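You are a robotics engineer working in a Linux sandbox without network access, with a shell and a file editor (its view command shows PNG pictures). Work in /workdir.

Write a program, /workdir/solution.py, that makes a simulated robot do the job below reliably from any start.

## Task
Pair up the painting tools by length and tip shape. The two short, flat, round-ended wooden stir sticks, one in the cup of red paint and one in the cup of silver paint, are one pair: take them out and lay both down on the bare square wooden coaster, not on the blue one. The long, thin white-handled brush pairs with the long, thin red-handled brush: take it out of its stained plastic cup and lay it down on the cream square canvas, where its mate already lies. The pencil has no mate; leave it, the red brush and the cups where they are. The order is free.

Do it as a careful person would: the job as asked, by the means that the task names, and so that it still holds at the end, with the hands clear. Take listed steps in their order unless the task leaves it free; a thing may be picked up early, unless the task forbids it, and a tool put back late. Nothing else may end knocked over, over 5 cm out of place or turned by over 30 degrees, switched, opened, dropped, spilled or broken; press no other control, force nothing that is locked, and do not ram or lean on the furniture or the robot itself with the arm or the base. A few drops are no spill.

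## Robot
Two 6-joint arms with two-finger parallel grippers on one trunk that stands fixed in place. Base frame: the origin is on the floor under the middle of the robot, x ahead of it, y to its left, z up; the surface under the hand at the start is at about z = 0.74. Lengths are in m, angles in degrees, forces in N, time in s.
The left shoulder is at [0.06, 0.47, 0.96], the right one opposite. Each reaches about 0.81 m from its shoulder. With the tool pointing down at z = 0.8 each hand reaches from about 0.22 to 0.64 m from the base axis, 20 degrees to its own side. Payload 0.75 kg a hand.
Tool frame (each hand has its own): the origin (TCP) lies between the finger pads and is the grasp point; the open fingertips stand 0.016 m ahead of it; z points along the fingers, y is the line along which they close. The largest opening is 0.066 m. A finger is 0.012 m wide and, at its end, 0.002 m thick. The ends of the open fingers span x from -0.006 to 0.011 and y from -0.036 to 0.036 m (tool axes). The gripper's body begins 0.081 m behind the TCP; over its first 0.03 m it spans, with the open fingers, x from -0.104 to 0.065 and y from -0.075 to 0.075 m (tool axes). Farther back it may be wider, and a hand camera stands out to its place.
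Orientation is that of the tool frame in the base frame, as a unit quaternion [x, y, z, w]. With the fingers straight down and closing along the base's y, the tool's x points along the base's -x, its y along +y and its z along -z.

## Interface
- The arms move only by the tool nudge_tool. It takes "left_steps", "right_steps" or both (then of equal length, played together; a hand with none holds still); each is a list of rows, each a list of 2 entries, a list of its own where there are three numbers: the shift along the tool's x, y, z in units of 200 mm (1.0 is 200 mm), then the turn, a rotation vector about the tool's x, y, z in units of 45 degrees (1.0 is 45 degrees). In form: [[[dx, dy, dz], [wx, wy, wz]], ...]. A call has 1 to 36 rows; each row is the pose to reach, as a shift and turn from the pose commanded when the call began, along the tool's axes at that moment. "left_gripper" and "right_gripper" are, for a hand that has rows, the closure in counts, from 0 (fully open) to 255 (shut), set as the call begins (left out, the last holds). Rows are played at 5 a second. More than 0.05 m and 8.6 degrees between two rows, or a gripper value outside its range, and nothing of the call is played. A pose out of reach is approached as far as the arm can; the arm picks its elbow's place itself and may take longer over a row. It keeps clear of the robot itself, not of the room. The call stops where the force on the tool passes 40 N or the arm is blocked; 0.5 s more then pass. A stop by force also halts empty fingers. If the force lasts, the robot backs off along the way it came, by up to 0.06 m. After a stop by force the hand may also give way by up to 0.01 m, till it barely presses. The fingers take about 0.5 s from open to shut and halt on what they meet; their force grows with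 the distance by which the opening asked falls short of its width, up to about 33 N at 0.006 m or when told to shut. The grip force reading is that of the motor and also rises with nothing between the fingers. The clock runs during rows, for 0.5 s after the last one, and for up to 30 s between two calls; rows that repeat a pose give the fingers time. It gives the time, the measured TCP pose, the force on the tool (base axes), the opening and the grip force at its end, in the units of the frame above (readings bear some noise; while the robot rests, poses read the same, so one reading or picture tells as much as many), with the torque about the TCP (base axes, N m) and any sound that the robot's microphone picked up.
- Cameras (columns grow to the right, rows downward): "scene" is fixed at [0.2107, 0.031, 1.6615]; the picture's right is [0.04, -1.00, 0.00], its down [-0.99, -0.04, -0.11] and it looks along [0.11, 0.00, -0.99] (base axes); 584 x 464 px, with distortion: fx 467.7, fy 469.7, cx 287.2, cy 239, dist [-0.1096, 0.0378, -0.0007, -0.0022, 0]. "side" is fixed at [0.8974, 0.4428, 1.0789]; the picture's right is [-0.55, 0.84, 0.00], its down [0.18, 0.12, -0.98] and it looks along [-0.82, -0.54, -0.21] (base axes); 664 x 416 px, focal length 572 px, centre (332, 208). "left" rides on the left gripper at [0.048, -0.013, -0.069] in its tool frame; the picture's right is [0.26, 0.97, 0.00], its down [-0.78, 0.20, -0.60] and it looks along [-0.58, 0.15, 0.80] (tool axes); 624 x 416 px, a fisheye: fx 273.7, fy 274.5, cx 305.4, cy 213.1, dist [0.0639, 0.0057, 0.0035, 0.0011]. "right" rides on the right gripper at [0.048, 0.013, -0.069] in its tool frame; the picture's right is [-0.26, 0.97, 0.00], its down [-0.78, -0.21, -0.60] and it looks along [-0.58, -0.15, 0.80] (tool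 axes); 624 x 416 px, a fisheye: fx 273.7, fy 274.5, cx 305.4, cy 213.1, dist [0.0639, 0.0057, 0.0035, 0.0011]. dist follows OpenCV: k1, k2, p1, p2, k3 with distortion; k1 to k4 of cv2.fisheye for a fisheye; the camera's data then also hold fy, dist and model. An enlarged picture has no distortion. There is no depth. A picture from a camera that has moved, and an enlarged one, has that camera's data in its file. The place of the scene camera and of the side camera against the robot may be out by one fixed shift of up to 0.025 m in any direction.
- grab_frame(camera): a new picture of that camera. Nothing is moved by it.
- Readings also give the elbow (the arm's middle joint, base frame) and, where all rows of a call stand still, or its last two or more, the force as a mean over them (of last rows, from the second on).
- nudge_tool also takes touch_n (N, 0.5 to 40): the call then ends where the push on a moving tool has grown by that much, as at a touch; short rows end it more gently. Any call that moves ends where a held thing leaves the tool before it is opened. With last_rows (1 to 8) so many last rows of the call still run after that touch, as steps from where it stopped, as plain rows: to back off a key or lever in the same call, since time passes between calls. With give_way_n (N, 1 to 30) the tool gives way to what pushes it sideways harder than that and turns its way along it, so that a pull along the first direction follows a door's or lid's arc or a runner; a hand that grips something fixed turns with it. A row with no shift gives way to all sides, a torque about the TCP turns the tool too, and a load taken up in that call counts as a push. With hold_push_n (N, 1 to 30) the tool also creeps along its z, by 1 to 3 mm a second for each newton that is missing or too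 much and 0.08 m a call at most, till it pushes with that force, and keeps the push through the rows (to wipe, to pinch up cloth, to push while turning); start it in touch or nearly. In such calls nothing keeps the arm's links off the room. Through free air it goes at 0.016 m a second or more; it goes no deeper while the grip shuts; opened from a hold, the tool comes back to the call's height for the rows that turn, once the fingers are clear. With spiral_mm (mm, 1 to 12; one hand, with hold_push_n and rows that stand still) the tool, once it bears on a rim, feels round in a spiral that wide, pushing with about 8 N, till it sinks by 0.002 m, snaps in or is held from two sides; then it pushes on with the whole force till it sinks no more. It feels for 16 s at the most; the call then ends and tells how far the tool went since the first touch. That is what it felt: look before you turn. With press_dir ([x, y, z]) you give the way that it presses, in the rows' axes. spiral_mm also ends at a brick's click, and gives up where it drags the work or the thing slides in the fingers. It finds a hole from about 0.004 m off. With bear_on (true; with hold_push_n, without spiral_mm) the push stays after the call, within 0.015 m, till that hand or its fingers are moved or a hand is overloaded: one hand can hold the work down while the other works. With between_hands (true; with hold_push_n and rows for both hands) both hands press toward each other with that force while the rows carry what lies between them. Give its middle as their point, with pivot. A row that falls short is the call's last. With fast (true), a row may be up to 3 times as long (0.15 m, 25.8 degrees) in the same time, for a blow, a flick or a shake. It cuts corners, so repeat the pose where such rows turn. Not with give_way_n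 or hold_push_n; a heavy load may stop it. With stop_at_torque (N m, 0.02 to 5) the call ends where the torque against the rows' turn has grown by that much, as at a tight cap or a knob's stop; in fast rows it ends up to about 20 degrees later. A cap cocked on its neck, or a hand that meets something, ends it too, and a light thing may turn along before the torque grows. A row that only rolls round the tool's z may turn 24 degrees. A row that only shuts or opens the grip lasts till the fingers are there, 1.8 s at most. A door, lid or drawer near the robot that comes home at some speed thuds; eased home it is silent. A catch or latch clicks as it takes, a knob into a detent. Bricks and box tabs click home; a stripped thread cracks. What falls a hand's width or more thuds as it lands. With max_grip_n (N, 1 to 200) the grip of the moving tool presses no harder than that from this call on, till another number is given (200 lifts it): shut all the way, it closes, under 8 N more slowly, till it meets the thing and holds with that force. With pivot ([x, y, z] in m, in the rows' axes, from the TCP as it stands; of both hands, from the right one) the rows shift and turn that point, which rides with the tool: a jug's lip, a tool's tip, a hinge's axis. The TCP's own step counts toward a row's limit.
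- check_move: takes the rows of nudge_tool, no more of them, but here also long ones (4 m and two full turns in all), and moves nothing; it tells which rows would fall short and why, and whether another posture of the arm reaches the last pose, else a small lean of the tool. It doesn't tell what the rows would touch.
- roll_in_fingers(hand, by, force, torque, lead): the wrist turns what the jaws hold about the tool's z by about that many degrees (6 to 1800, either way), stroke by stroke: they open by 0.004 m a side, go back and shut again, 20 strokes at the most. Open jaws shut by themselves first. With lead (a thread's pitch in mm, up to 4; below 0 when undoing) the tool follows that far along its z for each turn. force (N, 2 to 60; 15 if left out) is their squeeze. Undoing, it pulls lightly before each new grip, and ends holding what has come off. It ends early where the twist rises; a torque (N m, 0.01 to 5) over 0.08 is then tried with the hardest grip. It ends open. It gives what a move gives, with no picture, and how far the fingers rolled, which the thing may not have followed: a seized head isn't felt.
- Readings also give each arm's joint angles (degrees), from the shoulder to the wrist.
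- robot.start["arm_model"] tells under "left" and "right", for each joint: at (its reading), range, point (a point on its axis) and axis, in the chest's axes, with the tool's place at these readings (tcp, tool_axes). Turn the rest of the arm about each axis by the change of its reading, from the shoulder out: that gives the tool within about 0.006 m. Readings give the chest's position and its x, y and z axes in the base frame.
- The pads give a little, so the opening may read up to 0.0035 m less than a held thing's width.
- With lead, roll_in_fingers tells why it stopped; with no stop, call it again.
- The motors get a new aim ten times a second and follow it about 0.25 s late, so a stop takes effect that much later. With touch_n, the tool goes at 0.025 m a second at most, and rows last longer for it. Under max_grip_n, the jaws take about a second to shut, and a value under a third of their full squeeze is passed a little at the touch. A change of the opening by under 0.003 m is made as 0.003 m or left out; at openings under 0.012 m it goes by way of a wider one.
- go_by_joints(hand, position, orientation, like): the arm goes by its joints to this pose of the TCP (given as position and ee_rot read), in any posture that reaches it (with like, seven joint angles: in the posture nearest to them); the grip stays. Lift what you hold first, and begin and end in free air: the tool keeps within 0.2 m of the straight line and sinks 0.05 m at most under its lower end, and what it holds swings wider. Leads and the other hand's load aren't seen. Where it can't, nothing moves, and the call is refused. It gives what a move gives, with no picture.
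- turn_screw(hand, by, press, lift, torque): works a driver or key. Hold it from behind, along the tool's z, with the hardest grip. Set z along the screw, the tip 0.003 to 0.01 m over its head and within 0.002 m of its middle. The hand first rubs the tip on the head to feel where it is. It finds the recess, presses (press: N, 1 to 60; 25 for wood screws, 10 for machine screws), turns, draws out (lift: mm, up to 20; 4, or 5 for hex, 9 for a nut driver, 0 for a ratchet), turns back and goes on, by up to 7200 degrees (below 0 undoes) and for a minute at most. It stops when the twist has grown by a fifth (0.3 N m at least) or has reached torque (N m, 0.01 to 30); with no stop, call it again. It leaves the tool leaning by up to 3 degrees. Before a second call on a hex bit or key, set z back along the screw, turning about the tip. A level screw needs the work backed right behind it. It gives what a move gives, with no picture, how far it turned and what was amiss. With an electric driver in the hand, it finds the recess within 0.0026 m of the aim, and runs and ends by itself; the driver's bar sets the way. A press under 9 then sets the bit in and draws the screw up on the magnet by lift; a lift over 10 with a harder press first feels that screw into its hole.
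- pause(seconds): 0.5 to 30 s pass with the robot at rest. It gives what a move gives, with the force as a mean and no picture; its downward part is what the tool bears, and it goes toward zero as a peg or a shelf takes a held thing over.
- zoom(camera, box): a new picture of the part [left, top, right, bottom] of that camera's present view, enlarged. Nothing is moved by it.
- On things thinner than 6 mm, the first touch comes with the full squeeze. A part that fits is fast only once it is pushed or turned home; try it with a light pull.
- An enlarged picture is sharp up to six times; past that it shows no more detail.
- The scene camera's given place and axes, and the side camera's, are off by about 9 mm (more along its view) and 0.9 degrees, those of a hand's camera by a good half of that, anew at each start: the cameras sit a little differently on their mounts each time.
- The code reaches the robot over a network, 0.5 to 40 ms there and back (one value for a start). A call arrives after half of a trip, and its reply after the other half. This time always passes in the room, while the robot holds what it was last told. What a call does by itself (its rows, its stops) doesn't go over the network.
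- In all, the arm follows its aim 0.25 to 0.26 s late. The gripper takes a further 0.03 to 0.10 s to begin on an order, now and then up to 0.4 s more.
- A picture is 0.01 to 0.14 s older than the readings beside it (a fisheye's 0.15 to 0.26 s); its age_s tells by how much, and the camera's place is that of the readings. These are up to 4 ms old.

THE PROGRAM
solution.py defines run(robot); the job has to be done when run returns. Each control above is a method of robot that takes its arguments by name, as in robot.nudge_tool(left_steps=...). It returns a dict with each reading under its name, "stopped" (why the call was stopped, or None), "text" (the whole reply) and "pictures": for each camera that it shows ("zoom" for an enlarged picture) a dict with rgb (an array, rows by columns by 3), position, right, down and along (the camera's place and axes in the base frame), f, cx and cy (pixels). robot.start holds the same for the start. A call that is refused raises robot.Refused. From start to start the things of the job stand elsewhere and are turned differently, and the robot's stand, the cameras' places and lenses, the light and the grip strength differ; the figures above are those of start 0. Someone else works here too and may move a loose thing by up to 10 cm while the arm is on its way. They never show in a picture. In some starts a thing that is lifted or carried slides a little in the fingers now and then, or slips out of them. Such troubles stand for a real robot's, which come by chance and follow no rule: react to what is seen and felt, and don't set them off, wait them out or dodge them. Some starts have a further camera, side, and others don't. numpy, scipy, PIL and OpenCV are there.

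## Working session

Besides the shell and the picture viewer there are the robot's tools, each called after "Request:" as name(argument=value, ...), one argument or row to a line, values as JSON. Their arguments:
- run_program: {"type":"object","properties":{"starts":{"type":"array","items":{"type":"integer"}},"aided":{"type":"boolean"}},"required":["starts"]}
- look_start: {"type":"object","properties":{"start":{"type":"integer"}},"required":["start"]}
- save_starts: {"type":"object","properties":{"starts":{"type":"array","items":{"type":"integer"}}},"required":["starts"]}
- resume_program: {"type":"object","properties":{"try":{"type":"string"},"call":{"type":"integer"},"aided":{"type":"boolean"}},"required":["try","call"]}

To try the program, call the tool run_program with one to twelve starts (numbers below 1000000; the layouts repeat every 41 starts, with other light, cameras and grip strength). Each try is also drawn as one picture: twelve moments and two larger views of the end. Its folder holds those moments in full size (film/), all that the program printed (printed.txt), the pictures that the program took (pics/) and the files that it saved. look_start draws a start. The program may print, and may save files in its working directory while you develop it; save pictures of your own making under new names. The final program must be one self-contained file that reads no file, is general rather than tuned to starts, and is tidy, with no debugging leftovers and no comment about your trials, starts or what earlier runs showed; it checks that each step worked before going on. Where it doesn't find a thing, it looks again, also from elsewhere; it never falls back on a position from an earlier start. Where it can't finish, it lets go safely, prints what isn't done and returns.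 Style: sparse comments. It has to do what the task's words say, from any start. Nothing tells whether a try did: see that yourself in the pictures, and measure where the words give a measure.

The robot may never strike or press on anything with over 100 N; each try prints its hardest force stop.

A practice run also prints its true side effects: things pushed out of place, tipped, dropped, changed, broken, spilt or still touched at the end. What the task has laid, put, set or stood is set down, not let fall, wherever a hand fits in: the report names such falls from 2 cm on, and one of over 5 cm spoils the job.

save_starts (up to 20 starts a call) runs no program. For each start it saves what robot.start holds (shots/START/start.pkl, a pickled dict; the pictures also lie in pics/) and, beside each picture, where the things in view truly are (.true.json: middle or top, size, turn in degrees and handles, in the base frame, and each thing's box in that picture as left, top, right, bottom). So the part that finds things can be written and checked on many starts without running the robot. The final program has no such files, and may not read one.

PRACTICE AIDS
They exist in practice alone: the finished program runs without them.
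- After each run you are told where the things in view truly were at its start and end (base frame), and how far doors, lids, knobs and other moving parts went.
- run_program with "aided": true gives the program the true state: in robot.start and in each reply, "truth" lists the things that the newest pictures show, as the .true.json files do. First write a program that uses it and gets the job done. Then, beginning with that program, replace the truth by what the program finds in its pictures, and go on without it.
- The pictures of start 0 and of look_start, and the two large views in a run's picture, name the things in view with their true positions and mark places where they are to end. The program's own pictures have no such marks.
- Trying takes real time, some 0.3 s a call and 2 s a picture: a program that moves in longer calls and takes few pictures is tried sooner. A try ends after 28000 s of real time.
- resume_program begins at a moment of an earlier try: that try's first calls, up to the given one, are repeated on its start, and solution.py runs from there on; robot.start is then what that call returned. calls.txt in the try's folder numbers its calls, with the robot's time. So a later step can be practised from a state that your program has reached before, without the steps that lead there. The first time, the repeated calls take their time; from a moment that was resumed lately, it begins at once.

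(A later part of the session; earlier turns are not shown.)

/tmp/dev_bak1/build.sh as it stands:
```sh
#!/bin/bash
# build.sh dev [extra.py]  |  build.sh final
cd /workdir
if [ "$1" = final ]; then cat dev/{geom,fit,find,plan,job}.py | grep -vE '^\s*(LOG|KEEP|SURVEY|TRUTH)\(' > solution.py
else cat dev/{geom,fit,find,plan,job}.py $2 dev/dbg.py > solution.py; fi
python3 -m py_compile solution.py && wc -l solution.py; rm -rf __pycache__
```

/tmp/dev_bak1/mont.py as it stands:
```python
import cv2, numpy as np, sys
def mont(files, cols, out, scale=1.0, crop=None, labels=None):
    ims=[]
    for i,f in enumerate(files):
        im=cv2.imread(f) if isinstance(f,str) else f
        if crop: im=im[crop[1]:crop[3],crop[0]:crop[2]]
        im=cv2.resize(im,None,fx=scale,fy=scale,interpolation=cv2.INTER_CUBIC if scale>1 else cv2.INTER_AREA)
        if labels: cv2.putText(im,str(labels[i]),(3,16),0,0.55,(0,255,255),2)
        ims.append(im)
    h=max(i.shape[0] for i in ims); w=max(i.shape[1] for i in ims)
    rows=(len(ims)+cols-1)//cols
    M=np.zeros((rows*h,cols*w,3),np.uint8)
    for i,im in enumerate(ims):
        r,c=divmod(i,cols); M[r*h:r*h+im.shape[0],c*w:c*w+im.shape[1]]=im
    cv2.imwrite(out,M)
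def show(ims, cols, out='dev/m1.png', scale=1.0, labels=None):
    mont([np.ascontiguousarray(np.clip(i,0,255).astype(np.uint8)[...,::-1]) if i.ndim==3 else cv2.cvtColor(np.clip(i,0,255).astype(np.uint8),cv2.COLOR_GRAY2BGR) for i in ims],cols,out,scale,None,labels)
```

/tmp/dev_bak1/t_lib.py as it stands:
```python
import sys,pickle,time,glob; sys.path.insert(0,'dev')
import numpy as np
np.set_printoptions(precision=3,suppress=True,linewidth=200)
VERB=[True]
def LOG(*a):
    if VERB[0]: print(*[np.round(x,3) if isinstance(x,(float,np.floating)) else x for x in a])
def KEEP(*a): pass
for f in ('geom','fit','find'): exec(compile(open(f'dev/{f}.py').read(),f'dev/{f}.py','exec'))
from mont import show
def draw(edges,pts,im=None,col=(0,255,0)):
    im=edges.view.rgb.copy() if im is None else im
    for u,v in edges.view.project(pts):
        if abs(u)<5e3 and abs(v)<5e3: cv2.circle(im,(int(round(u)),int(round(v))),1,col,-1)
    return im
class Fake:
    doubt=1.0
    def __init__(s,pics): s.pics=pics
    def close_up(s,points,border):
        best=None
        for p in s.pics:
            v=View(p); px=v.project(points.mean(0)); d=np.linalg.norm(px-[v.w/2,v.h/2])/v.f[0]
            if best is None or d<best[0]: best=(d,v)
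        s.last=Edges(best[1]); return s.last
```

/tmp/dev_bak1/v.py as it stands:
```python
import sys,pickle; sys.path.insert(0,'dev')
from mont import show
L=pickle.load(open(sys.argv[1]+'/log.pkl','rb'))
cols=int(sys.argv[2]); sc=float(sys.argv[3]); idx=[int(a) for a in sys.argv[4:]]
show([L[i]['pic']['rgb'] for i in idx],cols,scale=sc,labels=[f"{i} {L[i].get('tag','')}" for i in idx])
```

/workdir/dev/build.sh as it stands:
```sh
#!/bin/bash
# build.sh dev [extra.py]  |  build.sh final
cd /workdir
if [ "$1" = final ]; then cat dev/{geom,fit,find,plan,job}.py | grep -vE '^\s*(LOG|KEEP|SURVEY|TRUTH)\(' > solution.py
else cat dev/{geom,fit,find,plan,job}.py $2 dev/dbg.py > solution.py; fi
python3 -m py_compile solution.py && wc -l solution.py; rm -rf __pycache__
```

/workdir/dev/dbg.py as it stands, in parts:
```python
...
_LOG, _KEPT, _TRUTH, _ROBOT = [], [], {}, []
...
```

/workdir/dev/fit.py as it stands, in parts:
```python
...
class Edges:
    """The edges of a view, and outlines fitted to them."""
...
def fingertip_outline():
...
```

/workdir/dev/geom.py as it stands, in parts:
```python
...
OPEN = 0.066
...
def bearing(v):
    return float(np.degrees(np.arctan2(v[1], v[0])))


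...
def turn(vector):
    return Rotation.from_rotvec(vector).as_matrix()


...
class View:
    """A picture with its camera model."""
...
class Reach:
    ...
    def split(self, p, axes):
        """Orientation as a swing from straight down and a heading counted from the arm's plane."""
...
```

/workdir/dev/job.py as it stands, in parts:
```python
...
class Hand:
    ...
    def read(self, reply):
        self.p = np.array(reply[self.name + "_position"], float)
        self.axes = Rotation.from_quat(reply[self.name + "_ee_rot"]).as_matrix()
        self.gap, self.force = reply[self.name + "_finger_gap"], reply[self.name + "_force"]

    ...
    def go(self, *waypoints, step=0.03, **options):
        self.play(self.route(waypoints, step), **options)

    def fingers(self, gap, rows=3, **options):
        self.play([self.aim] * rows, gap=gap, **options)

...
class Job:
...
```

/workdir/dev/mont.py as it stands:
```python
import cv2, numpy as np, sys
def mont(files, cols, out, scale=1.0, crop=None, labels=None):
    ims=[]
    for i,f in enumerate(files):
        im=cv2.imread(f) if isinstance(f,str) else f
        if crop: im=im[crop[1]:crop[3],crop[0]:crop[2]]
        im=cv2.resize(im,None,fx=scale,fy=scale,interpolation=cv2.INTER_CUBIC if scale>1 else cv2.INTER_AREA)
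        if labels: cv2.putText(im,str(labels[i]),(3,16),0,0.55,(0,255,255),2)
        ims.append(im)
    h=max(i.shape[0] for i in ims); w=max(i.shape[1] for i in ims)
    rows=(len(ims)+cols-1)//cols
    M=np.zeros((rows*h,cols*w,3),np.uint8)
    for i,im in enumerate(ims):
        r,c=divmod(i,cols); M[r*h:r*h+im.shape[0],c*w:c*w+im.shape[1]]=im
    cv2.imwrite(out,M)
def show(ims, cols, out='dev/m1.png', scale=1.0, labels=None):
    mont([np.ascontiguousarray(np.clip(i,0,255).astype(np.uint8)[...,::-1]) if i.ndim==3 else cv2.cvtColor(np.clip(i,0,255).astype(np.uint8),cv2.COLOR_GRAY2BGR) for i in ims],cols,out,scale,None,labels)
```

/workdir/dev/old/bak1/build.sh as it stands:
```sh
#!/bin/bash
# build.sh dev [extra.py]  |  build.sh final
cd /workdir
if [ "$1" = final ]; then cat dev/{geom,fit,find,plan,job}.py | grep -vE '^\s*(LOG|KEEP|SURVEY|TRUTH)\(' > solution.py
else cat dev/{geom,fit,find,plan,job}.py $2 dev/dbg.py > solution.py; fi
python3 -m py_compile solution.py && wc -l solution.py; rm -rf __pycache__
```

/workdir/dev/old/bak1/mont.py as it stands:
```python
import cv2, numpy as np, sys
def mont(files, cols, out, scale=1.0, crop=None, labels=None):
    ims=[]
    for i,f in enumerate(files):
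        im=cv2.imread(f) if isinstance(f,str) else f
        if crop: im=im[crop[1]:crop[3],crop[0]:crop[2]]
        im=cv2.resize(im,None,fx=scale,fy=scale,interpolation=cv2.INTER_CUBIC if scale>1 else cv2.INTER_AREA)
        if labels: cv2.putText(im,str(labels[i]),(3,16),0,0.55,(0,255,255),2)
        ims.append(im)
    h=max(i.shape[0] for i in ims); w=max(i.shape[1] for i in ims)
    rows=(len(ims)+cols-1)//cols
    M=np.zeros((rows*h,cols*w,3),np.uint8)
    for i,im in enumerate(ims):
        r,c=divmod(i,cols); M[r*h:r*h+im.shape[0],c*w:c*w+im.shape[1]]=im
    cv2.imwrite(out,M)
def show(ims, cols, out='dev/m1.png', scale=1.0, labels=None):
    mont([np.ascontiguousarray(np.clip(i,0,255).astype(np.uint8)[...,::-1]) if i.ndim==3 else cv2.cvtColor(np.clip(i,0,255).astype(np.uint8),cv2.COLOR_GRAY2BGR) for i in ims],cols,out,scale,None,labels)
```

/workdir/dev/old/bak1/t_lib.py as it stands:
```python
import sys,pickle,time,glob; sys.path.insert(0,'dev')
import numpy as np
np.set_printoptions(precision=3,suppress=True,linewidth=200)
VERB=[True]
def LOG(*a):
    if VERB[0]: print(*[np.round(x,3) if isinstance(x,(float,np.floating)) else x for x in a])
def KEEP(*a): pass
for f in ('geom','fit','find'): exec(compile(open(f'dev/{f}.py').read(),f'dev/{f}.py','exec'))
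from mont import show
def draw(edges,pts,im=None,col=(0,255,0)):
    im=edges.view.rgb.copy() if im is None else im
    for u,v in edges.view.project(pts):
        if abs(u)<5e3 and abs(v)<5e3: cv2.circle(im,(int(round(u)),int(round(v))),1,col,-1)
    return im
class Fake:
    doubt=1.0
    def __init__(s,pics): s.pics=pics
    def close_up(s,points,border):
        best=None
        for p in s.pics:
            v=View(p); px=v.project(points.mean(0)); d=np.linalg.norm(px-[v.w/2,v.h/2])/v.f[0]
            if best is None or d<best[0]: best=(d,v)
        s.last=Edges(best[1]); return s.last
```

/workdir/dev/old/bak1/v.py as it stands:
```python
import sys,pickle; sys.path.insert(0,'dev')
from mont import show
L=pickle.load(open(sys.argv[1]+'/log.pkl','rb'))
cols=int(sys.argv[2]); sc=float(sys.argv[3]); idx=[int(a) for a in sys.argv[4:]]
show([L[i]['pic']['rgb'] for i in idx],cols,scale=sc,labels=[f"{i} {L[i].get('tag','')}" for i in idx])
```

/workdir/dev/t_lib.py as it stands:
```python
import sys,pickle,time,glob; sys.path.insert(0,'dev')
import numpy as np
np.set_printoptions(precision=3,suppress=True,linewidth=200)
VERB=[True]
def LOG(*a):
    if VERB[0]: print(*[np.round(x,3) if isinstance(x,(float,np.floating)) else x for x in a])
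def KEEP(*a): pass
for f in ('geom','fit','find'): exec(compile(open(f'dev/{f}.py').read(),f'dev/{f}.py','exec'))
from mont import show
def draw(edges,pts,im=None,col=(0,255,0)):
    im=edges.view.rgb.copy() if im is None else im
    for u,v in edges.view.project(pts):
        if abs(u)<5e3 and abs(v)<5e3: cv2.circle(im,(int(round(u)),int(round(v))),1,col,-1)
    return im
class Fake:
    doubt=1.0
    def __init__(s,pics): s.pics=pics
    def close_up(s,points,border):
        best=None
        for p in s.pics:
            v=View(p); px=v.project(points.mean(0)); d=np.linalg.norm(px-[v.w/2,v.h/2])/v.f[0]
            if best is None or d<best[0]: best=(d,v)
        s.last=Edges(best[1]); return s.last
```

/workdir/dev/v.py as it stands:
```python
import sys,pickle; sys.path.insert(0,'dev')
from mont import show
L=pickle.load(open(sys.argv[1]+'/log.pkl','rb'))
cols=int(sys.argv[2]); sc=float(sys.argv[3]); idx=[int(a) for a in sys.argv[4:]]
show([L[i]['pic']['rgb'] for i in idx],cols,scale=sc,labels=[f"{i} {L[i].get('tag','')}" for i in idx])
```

View /workdir/runs/012_start21/film.png

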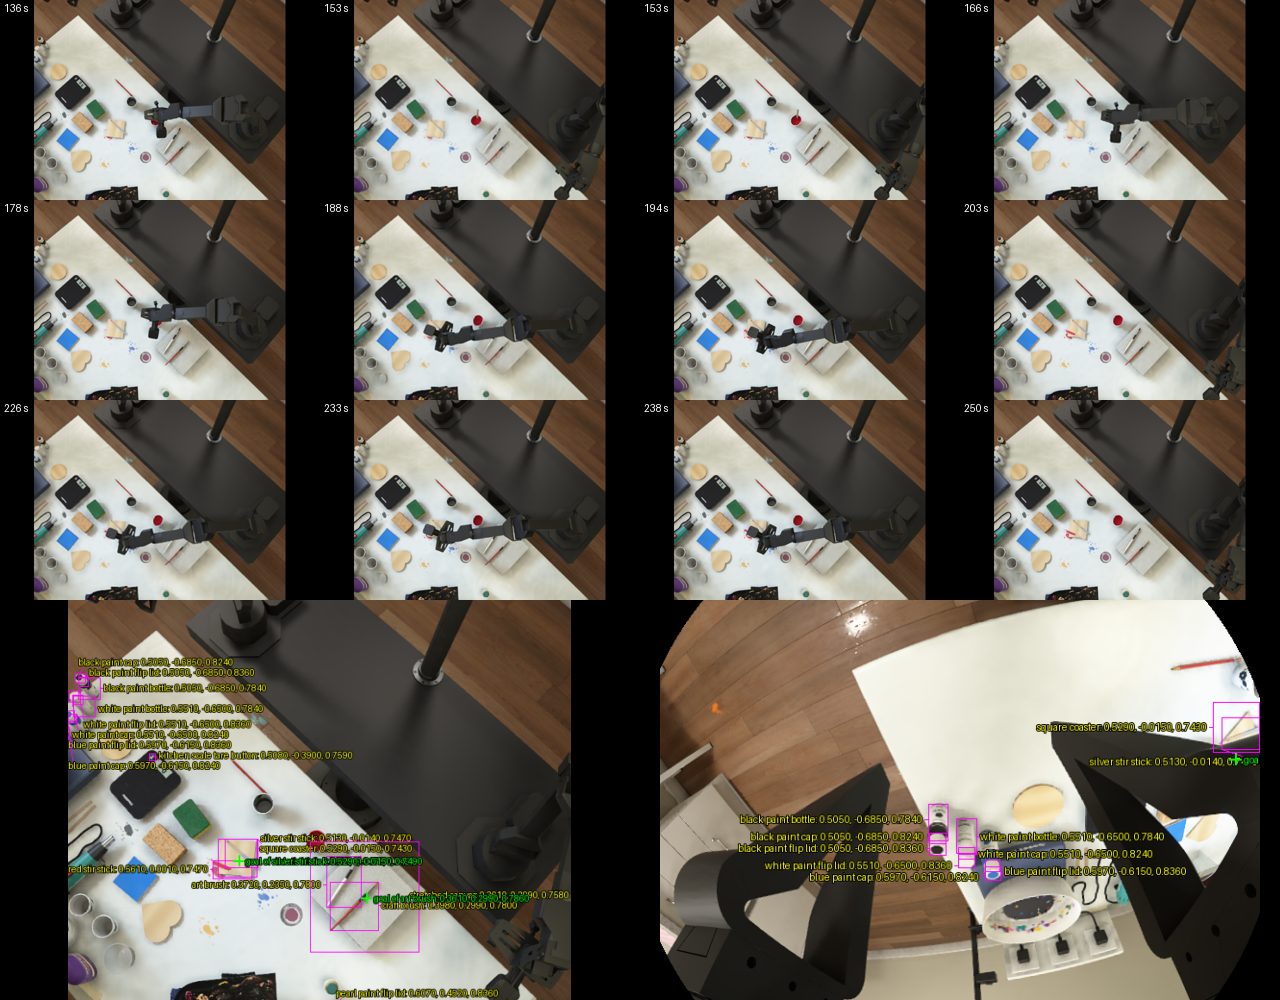

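```bash
cd /workdir; sed -n 80,92p runs/012_start21/calls.txt; ls runs/012_start21/film; python3 - <<'E'
import glob,re,numpy as np
nums=lambda l:[float(x) for x in re.findall(r'-?\d+\.?\d*(?:e-?\d+)?',l)]
for d in sorted(glob.glob('runs/009*')+glob.glob('runs/010*')):
    L=open(d+'/log.txt').read().split('\n')
    S=[nums(l) for l in L if l.startswith('SEEN')][-5:]
    c,cv=np.array(S[0][:2]),np.array(S[1][:2])
    dn=[np.round(nums(l)[:2]).astype(int).tolist() for l in L if l.startswith('down')]
    print(d[-7:],'brush',round(np.linalg.norm(S[2][:2]-cv)*1e3),'sticks',[round(np.linalg.norm(s[:2]-c)*1e3) for s in S[3:]],'rel az',round((S[3][3]-S[4][3]+90)%180-90),'down',dn)
E
```

```text
80 129.8 s nudge_tool
81 130.7 s nudge_tool
82 131.6 s nudge_tool
83 136.3 s nudge_tool
84 138.7 s nudge_tool
85 144.4 s nudge_tool
86 145.7 s nudge_tool
87 147.0 s nudge_tool
88 151.6 s nudge_tool
89 152.6 s pause
90 152.6 s grab_frame
91 152.6 s grab_frame
92 152.6 s grab_frame
00_136s.png
01_153s.png
02_153s.png
03_166s.png
04_178s.png
05_188s.png
06_194s.png
07_203s.png
08_226s.png
09_233s.png
10_238s.png
11_250s.png
start10 brush 53 sticks [10, 19] rel az 2 down [[0, 0], [6, 5], [2, -2]]
start11 brush 49 sticks [16, 13] rel az -1 down [[3, -4], [1, 2], [1, 1]]
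start12 brush 45 sticks [14, 24] rel az 4 down [[2, -1], [-2, -1], [0, 0]]
start13 brush 55 sticks [16, 10] rel az 0 down [[1, 0], [0, -2], [0, 1]]
start14 brush 56 sticks [9, 17] rel az 0 down [[5, -3], [3, 1], [4, 2]]
start15 brush 54 sticks [19, 5] rel az 1 down [[2, -2], [-1, -1], [-1, 2]]
start16 brush 54 sticks [13, 29] rel az 11 down [[6, -5], [1, 1], [0, 1], [0, -1]]
start17 brush 55 sticks [18, 4] rel az 0 down [[3, -6], [0, 0], [1, -2]]
start18 brush 11 sticks [11, 17] rel az 3 down [[3, 0], [3, 4], [-1, 0]]
start19 brush 50 sticks [9, 18] rel az 3 down [[0, 1], [3, 0], [0, 0]]
start20 brush 52 sticks [17, 9] rel az 3 down [[3, 0], [5, -3], [0, -1]]
start21 brush 65 sticks [17, 133] rel az -67 down [[2, -2], [0, 2]]
start22 brush 15 sticks [6, 18] rel az 0 down [[4, -3], [3, 2], [0, -1]]
start23 brush 42 sticks [17, 21] rel az 0 down [[1, -4], [-1, -1], [0, 1]]
start24 brush 10 sticks [16, 12] rel az -2 down [[1, -1], [-1, 0], [-1, 0]]
start25 brush 49 sticks [14, 23] rel az 6 down [[1, 0], [-1, -1], [-2, 1]]
```

```bash
cd /workdir; cat > /tmp/x.py <<'E'


def run(robot):
    FORCE = 15
    job = Job(robot); hand = job.hands[1]
    hand.aim = (hand.p + np.array([0.0002, -0.002, 0.013]), hand.axes)
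    def note(tag):
        r = robot.zoom(camera='left', box=[230, 90, 390, 250])
        t = _TRUTH['red stir stick']
        print(tag, r.get('time_s'), hand.gap, robot.read['left_finger_force'], t['centre'], t['yaw'], t['tilt'], hand.p)
    note('open')
    try:
        hand.fingers(0.0, rows=7, max_grip_n=FORCE)
        note('closed')
        hand.go((hand.aim[0] + np.array([-0.017, -0.012, 0.075]), hand.aim[1]), step=0.012)
        note('lifted')
        for k in range(4):
            hand.go((hand.aim[0] + np.array([0.1, -0.03, 0.0]), hand.aim[1]), hand.aim, step=0.025)
            note('carried')
    except Interrupted as why:
        print(why); note('lost')
E
dev/build.sh dev /tmp/x.py
```

```text
1529 solution.py
```

Request:
resume_program(
  try="010_start21",
  call=82,
  aided=true,
)

```text
start 21: the program ran to its end; ended at 151 s after 17 calls; force stops 0; side effects: red stick is still touched; picture: runs/013_start21/film.png
truly, at the start (base frame, m): red stir stick middle [0.346, 0.089, 0.791], turned -45.0 degrees; square coaster middle [0.537, -0.028, 0.743], turned -140.0 degrees; silver stir stick middle [0.383, -0.077, 0.791], turned 11.0 degrees; art brush middle [0.554, 0.208, 0.814], turned 110.0 degrees; stretched canvas middle [0.36, 0.3, 0.758], turned -90.0 degrees; silver paint cup middle [0.38, -0.06, 0.768], turned -90.0 degrees; craft brush middle [0.398, 0.3, 0.78], turned -90.0 degrees; pencil middle [0.35, -0.15, 0.744], turned -90.0 degrees; red paint cup middle [0.36, 0.1, 0.768], turned -30.0 degrees; stained cup middle [0.53, 0.2, 0.771], turned -90.0 degrees; sponge middle [0.545, -0.175, 0.756]; gold paint flip lid middle [0.582, 0.396, 0.836], turned to -0.0 degrees (shut 0.0, open 150.0); gold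 paint cap middle [0.582, 0.396, 0.824], turned -1.0 degrees; gold paint bottle middle [0.582, 0.396, 0.784], turned -1.0 degrees; pearl paint flip lid middle [0.607, 0.452, 0.836], turned to -0.0 degrees (shut 0.0, open 150.0); pearl paint cap middle [0.607, 0.452, 0.824], turned -5.0 degrees
truly, at the end (base frame, m): red stir stick middle [0.327, 0.084, 0.867], turned -57.0 degrees; square coaster middle [0.54, -0.027, 0.743], turned -141.0 degrees; silver stir stick middle [0.523, -0.025, 0.747], turned 3.0 degrees; art brush middle [0.372, 0.235, 0.78], turned 101.0 degrees; stretched canvas middle [0.361, 0.299, 0.758], turned -90.0 degrees; red paint cup middle [0.36, 0.102, 0.768], turned -28.0 degrees; silver paint cup middle [0.38, -0.06, 0.768], turned -90.0 degrees; craft brush middle [0.398, 0.299, 0.78], turned -90.0 degrees; pencil middle [0.35, -0.15, 0.744], turned -90.0 degrees; stained cup middle [0.529, 0.201, 0.771], turned -91.0 degrees; black paint flip lid middle [0.505, -0.685, 0.836], turned to -0.0 degrees (shut 0.0, open 150.0); black paint cap middle [0.505, -0.685, 0.824], turned -115.0 degrees; white paint flip lid middle [0.551, -0.65, 0.836], turned to -0.0 degrees (shut 0.0, open 150.0); white paint cap middle [0.551, -0.65, 0.824], turned -101.0 degrees; sponge middle [0.545, -0.175, 0.756]; black paint bottle middle [0.505, -0.685, 0.784], turned -115.0 degrees
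truly, parts that move: gold paint flip lid turns from 0 (shut) to 150 (open) degrees: -0 at the start, -0 to -0 on the way, -0 at the end; pearl paint flip lid turns from 0 (shut) to 150 (open) degrees: -0 at the start, -0 to -0 on the way, -0 at the end; black paint flip lid turns from 0 (shut) to 150 (open) degrees: -0 at the start, -0 to -0 on the way, -0 at the end; white paint flip lid turns from 0 (shut) to 150 (open) degrees: -0 at the start, -0 to -0 on the way, -0 at the end; blue paint flip lid turns from 0 (shut) to 150 (open) degrees: -0 at the start, -0 to -0 on the way, -0 at the end; kitchen scale tare button slides from 0 (shut) to 2 (open) mm: -0 at the start, -0 to -0 on the way, -0 at the end
open None 0.066 0.0 [0.346, 0.089, 0.791] -45.0 36 [0.328 0.079 0.815]
closed None 0.0064 28.4 [0.343, 0.094, 0.791] -57.0 35 [0.328 0.079 0.817]
lifted None 0.0064 28.4 [0.326, 0.086, 0.862] -56.0 35 [0.31  0.07  0.888]
carried None 0.0064 27.9 [0.328, 0.083, 0.865] -56.0 35 [0.312 0.068 0.891]
carried None 0.0064 28.7 [0.327, 0.084, 0.865] -56.0 35 [0.312 0.069 0.891]
carried None 0.0064 27.7 [0.327, 0.084, 0.865] -57.0 35 [0.311 0.069 0.892]
carried None 0.0064 28.2 [0.327, 0.084, 0.867] -57.0 35 [0.312 0.068 0.893]
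```

```bash
cd /workdir; python3 - <<'E'
import sys,pickle,glob
for d in sorted(glob.glob('runs/009*')+glob.glob('runs/010*')+glob.glob('runs/011*')+glob.glob('runs/012*')):
    L=pickle.load(open(d+'/log.pkl','rb'))
    print(d[5:],[(k['tag'][6:9],k['hand'][0],k['gap'],k['read'][k['hand']+'_finger_force']) for k in L if k['tag'].startswith('hover')])
E
python3 dev/v.py runs/013_start21 4 0.6 3 4 5 9
```

```text
009_start10 [('whi', 'l', 0.0055, 19.1), ('sil', 'r', 0.0065, 17.8), ('red', 'l', 0.0073, 17.1)]
009_start11 [('whi', 'l', 0.0064, 29.0), ('sil', 'r', 0.007, 27.5), ('red', 'r', 0.0087, 13.3)]
009_start12 [('whi', 'l', 0.0055, 16.4), ('sil', 'r', 0.0073, 21.4), ('red', 'l', 0.0065, 22.0)]
009_start13 [('whi', 'l', 0.0064, 29.0), ('sil', 'r', 0.0088, 14.4), ('red', 'r', 0.0068, 13.7)]
009_start14 [('whi', 'l', 0.0055, 17.7), ('sil', 'r', 0.0077, 14.6), ('red', 'r', 0.0088, 14.7)]
009_start15 [('whi', 'l', 0.0051, 16.4), ('sil', 'r', 0.0077, 18.7), ('red', 'r', 0.0086, 17.6)]
010_start16 [('whi', 'l', 0.0057, 15.3), ('sil', 'r', 0.0073, 23.7), ('red', 'l', 0.0062, 15.4), ('red', 'l', 0.0086, 20.5)]
010_start17 [('whi', 'l', 0.0056, 14.4), ('sil', 'r', 0.0072, 22.1), ('red', 'l', 0.0068, 13.2)]
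010_start18 [('whi', 'l', 0.0057, 17.6), ('sil', 'r', 0.0065, 17.9), ('red', 'l', 0.0076, 15.3)]
010_start19 [('whi', 'l', 0.0057, 13.7), ('sil', 'l', 0.0073, 18.2), ('red', 'l', 0.006, 13.8)]
010_start20 [('whi', 'l', 0.0053, 17.0), ('sil', 'l', 0.0074, 24.0), ('red', 'l', 0.0075, 13.4)]
010_start21 [('whi', 'l', 0.0055, 17.2), ('whi', 'l', 0.0053, 17.1), ('sil', 'r', 0.0085, 22.1)]
010_start22 [('whi', 'l', 0.0054, 17.3), ('sil', 'r', 0.0071, 26.9), ('red', 'r', 0.0071, 16.1)]
010_start23 [('whi', 'l', 0.0055, 16.9), ('whi', 'l', 0.0055, 16.2), ('sil', 'r', 0.007, 26.1), ('red', 'r', 0.0066, 28.9)]
010_start24 [('whi', 'l', 0.0065, 28.1), ('sil', 'r', 0.0086, 23.2), ('red', 'r', 0.0087, 15.4)]
010_start25 [('whi', 'l', 0.0055, 16.2), ('sil', 'r', 0.007, 26.4), ('red', 'l', 0.0074, 15.2)]
011_start21 []
012_start21 [('red', 'l', 0.0087, 20.0), ('red', 'l', 0.0085, 20.0)]Traceback (most recent call last):
  File "/workdir/dev/v.py", line 5, in <module>
    show([L[i]['pic']['rgb'] for i in idx],cols,scale=sc,labels=[f"{i} {L[i].get('tag','')}" for i in idx])
          ~^^^
IndexError: list index out of range
```

View /workdir/dev/m1.png

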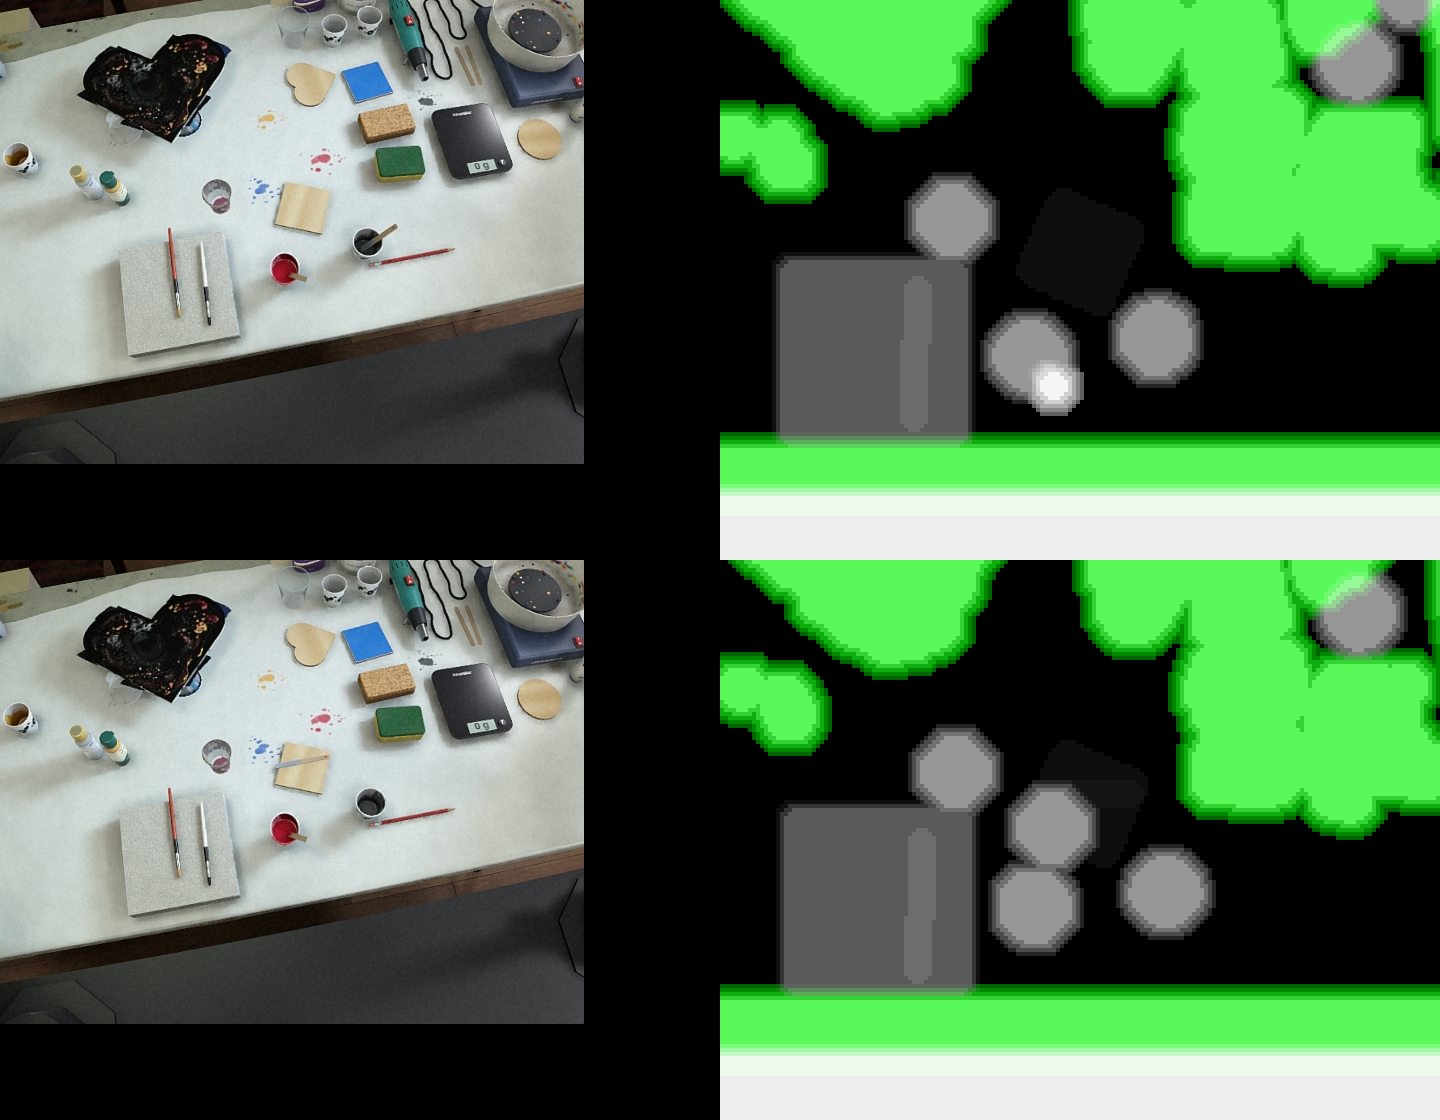

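```bash
cd /workdir; python3 - <<'E'
import glob,re,json,numpy as np
nums=lambda l:[float(x) for x in re.findall(r'-?\d+\.?\d*(?:e-?\d+)?',l)]
T=json.load(open('shots/21/pics/000_scene.true.json'))
print([t for t in T if 'red stir' in t['name'] or 'red paint cup' in t['name']])
rows=[]
for d in sorted(glob.glob('runs/009*')+glob.glob('runs/010*')):
    L=open(d+'/log.txt').read().split('\n'); rolls=[]; on=False
    T={t['name']:t for t in json.load(open(f"shots/{d.split('start')[1]}/pics/000_scene.true.json"))}
    seen={}
    for l in L:
        if l.startswith('SEEN') and 'stick' in l: seen[l.split()[1]]=nums(l)[3]
        if l.startswith('PLAN') and 'stick' in l and 'lay' not in l: on=True; rolls=[]; az=[]; name=l.split()[1]; hand=l.split()[4]; ang=l.split()[5]
        if on and l.startswith('  rod'): rolls.append(nums(l)[6]); az.append(nums(l)[5])
        if on and l.startswith('gripped'):
            on=False; t=T[name+' stir stick']; c=T[name+' paint cup']
            pos=np.degrees(np.arctan2(c['centre'][1]-t['centre'][1],c['centre'][0]-t['centre'][0]))
            rows.append((nums(l)[0]*1e3,f"{d[-2:]} {name:6s} {hand:5s} {ang} rolls {np.round(np.cumsum(rolls))} daz {np.round(np.cumsum(az))} seen az {seen[name]} true yaw+90 {t['yaw']+90} by place {pos:.0f}"))
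for r in sorted(rows): print(round(r[0],1),r[1])
E
```

```text
Traceback (most recent call last):
  File "<stdin>", line 4, in <module>
TypeError: string indices must be integers, not 'str'
```

```bash
cd /workdir; cat > dev/rolls.py <<'E'
import glob,re,json,sys,numpy as np
nums=lambda l:[float(x) for x in re.findall(r'-?\d+\.?\d*(?:e-?\d+)?',l)]
def truth(s): return {t['name']:t for t in json.load(open(f"shots/{s%41}/pics/000_scene.true.json"))['things']}
rows=[]
for d in sorted(sum([glob.glob('runs/'+a+'*') for a in sys.argv[1:]],[])):
    L=open(d+'/log.txt').read().split('\n'); rolls=[]; on=False
    T=truth(int(d.split('start')[1])); seen={}
    for l in L:
        if l.startswith('SEEN') and 'stick' in l: seen[l.split()[1]]=nums(l)[3]
        if l.startswith('PLAN') and 'stick' in l and 'lay' not in l: on=True; rolls=[]; az=[]; name=l.split()[1]; hand=' '.join(l.split()[4:7])[:12]
        if on and l.startswith('  rod'): rolls.append(nums(l)[6]); az.append(nums(l)[5])
        if on and l.startswith('gripped'):
            on=False; t=T[name+' stir stick']; c=T[name+' paint cup']
            pos=np.degrees(np.arctan2(c['centre'][1]-t['centre'][1],c['centre'][0]-t['centre'][0]))
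            rows.append((nums(l)[0]*1e3,f"{d.split('start')[1]} {name:6s} {hand:12s} rolls {np.round(np.cumsum(rolls))} daz {np.round(np.cumsum(az))} seen az {seen[name]} true yaw+90 {t['yaw']+90} by place {pos:.0f}"))
for r in sorted(rows): print(round(r[0],1),r[1])
E
python3 -c "
import json
T=json.load(open('shots/21/pics/000_scene.true.json')); print(T.keys()); print([t for t in T['things'] if 'red stir' in t['name'] or 'red paint cup' in t['name']])"; python3 dev/rolls.py 009 010
```

```text
dict_keys(['time_s', 'things'])
[{'name': 'red stir stick', 'centre': [0.346, 0.089, 0.791], 'size': [0.01, 0.002, 0.114], 'yaw': -45.0, 'tilt': 36, 'foot_top_z': [0.744, 0.838], 'box': [280, 252, 286, 278]}, {'name': 'red paint cup', 'centre': [0.36, 0.1, 0.768], 'size': [0.056, 0.052, 0.056], 'yaw': -30.0, 'tilt': 0, 'foot_top_z': [0.74, 0.796], 'box': [269, 266, 293, 291]}]
5.7 21 red    left 50 0.02 rolls [ -5. -12.  -6.] daz [-1. -0. -1.] seen az 38.0 true yaw+90 45.0 by place 38
6.0 19 red    left 74 0.02 rolls [-1. -3. -6.] daz [-3. -3. -4.] seen az 40.0 true yaw+90 45.0 by place 38
6.2 16 red    left 70 0.02 rolls [ -0.  -4. -11.] daz [-0. -0.  0.] seen az 39.0 true yaw+90 45.0 by place 38
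6.5 10 silver right 58 0.0 rolls [-1.  2. -1.] daz [-1. -1. -1.] seen az 98.0 true yaw+90 101.0 by place 100
6.5 12 red    left 58 0.02 rolls [ -3. -12. -12.] daz [-0. -0. -0.] seen az 40.0 true yaw+90 45.0 by place 38
6.5 18 silver right 58 0.0 rolls [-1.  0. -1.] daz [-2. -2. -2.] seen az 98.0 true yaw+90 101.0 by place 100
6.6 13 red    right 46 0.0 rolls [-5. -6. -9.] daz [2. 2. 2.] seen az 39.0 true yaw+90 45.0 by place 38
6.6 23 red    right 54 0.0 rolls [-3. -5. -7.] daz [-0.  0.  0.] seen az 38.0 true yaw+90 45.0 by place 38
6.8 17 red    left 70 0.02 rolls [ 2. -4. -3.] daz [0. 1. 0.] seen az 39.0 true yaw+90 45.0 by place 38
7.0 10 red    left 58 0.02 rolls [-3. -7. -7.] daz [-2. -2. -3.] seen az 39.0 true yaw+90 45.0 by place 38
7.0 11 silver right 62 0.0 rolls [ 1.  3. -1.] daz [-2. -2. -2.] seen az 99.0 true yaw+90 101.0 by place 100
7.0 25 silver right 58 0.0 rolls [ 0.  2. -0.] daz [-0. -0. -1.] seen az 100.0 true yaw+90 101.0 by place 100
7.1 22 red    right 50 0.0 rolls [-4. -7. -9.] daz [1. 1. 1.] seen az 40.0 true yaw+90 45.0 by place 38
7.1 22 silver right 58 0.0 rolls [ 2.  1. -2.] daz [1. 1. 1.] seen az 99.0 true yaw+90 101.0 by place 100
7.2 17 silver right 66 0.0 rolls [2. 3. 2.] daz [-1. -1. -1.] seen az 99.0 true yaw+90 101.0 by place 100
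7.3 12 silver right 58 0.0 rolls [-1.  0. -0.] daz [-3. -4. -3.] seen az 100.0 true yaw+90 101.0 by place 100
7.3 16 silver right 62 0.0 rolls [1. 1. 1.] daz [-1. -1. -1.] seen az 100.0 true yaw+90 101.0 by place 100
7.3 19 silver left 70 0.02 rolls [-2. -3. -2.] daz [-2. -2. -3.] seen az 100.0 true yaw+90 101.0 by place 100
7.4 15 silver right 58 0.0 rolls [-1. -4. -5.] daz [2. 3. 3.] seen az 99.0 true yaw+90 101.0 by place 100
7.4 20 silver left 62 0.02 rolls [-4. -4. -2.] daz [-2. -2. -2.] seen az 99.0 true yaw+90 101.0 by place 100
7.4 23 silver right 58 0.0 rolls [-0. -1. -3.] daz [-0.  0.  0.] seen az 98.0 true yaw+90 101.0 by place 100
7.4 25 red    left 58 0.02 rolls [ -6. -10. -12.] daz [-0. -0. -1.] seen az 40.0 true yaw+90 45.0 by place 38
7.7 20 red    left 58 0.02 rolls [ -3. -10. -11.] daz [-3. -2. -2.] seen az 39.0 true yaw+90 45.0 by place 38
7.8 18 red    left 50 0.02 rolls [ -6.  -8. -10.] daz [-3. -3. -3.] seen az 39.0 true yaw+90 45.0 by place 38
8.1 14 silver right 58 0.0 rolls [-1.  2. -2.] daz [1. 1. 1.] seen az 98.0 true yaw+90 101.0 by place 100
8.5 21 silver right 58 0.0 rolls [-1. -2. -3.] daz [2. 2. 2.] seen az 98.0 true yaw+90 101.0 by place 100
8.6 15 red    right 30 0.0 rolls [ -7.  -9. -10.] daz [3. 3. 3.] seen az 39.0 true yaw+90 45.0 by place 38
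8.6 16 red    left 66 0.04 rolls [1. 6. 8.] daz [-1. -1. -1.] seen az -96.0 true yaw+90 45.0 by place 38
8.6 24 silver right 58 0.0 rolls [ 1. -0. -3.] daz [-2. -2. -1.] seen az 98.0 true yaw+90 101.0 by place 100
8.7 11 red    right 46 0.0 rolls [-3. -3. -7.] daz [-1. -1. -1.] seen az 39.0 true yaw+90 45.0 by place 38
8.7 24 red    right 46 0.0 rolls [-4. -3. -7.] daz [-1. -1. -1.] seen az 39.0 true yaw+90 45.0 by place 38
8.8 13 silver right 54 0.0 rolls [-2. -2. -3.] daz [2. 2. 2.] seen az 98.0 true yaw+90 101.0 by place 100
8.8 14 red    right 34 0.0 rolls [ -7. -10. -11.] daz [2. 2. 3.] seen az 37.0 true yaw+90 45.0 by place 38
```

```bash
cd /workdir; grep mount runs/010_start21/log.txt; python3 - <<'E'
exec(open('dev/t_lib.py').read())
L=pickle.load(open('runs/013_start21/log.pkl','rb')); print([(k['cam'],k['zoom']) for k in L])
M=pickle.load(open('runs/010_start21/log.pkl','rb'))
S=[k for k in M if k['tag'].startswith('sight red')]
mount=S[-1]['mount']; print(mount)
ims=[]
for k in S+L[3:5]:
    rd=k['read']; p=np.array(rd['left_position']); A=Rotation.from_quat(rd['left_ee_rot']).as_matrix()
    v=View(k['pic']); v.origin=v.origin+A@mount[:3]; v.axes=turn(A@mount[3:])@v.axes
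    e=Edges(v); a=np.radians(50); along=np.array([-np.sin(a),0,np.cos(a)])
    line=np.array([0,0,0.004])+np.linspace(-0.02,0.09,23)[:,None]*along
    im=draw(e,p+line@A.T); 
    pts=fingertip_outline()[0].copy(); pts[:,1]-=np.sign(pts[:,1])*(OPEN-rd['left_finger_gap'])/2
    ims.append(draw(e,p+pts@A.T,im,(255,255,0)))
show(ims,3,scale=0.8)
E
```

```text
  mount [-8.909  0.706  0.747] 0.9835
  mount [-5.931 -5.401 -4.753] 0.9941
[('left', True), ('left', True), ('left', True), ('left', True), ('left', True), ('left', True), ('left', True)]
[-0.009  0.001  0.001 -0.001 -0.003  0.004]
```

View /workdir/dev/m1.png

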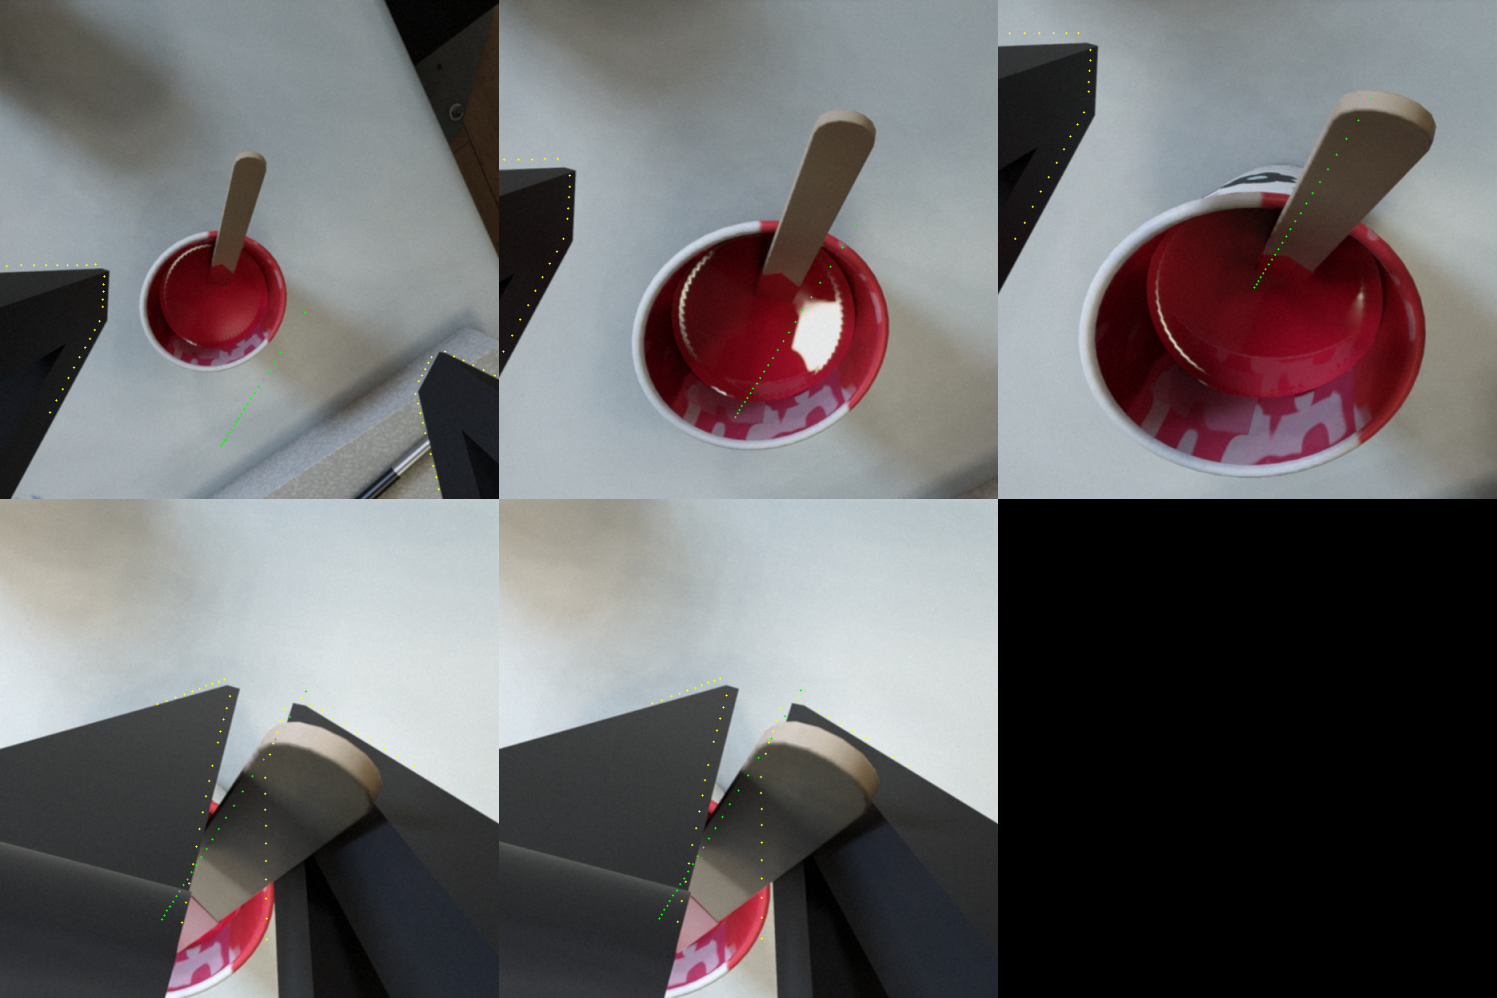

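```bash
cd /workdir; python3 - <<'E'
exec(open('dev/t_lib.py').read())
L=pickle.load(open('runs/013_start21/log.pkl','rb'))
M=pickle.load(open('runs/010_start21/log.pkl','rb'))
S=[k for k in M if k['tag'].startswith('sight red')]
mount=S[-1]['mount']
ims=[]
for k in L[0:2]:
    rd=k['read']; p=np.array(rd['left_position']); A=Rotation.from_quat(rd['left_ee_rot']).as_matrix()
    print(p,rd['left_finger_gap'],bearing(A[:,1]),A[2,1])
    v=View(k['pic']); v.origin=v.origin+A@mount[:3]; v.axes=turn(A@mount[3:])@v.axes
    e=Edges(v); a=np.radians(50); along=np.array([-np.sin(a),0,np.cos(a)])
    line=np.array([0,0,0.004])+np.linspace(-0.02,0.09,23)[:,None]*along
    im=draw(e,p+line@A.T); im=draw(e,p+(line+[0,0.00475,0])@A.T,im,(0,0,255)); im=draw(e,p+(line-[0,0.00475,0])@A.T,im,(0,0,255))
    pts=fingertip_outline()[0].copy(); pts[:,1]-=np.sign(pts[:,1])*(OPEN-rd['left_finger_gap'])/2
    ims.append(draw(e,p+pts@A.T,im,(255,255,0)))
show(ims,3,scale=1)
E
```

```text
[0.328 0.079 0.815] 0.066 137.5140991983701 -0.14409280126103458
[0.328 0.079 0.817] 0.0064 137.1855794346782 -0.14930187004988998
```

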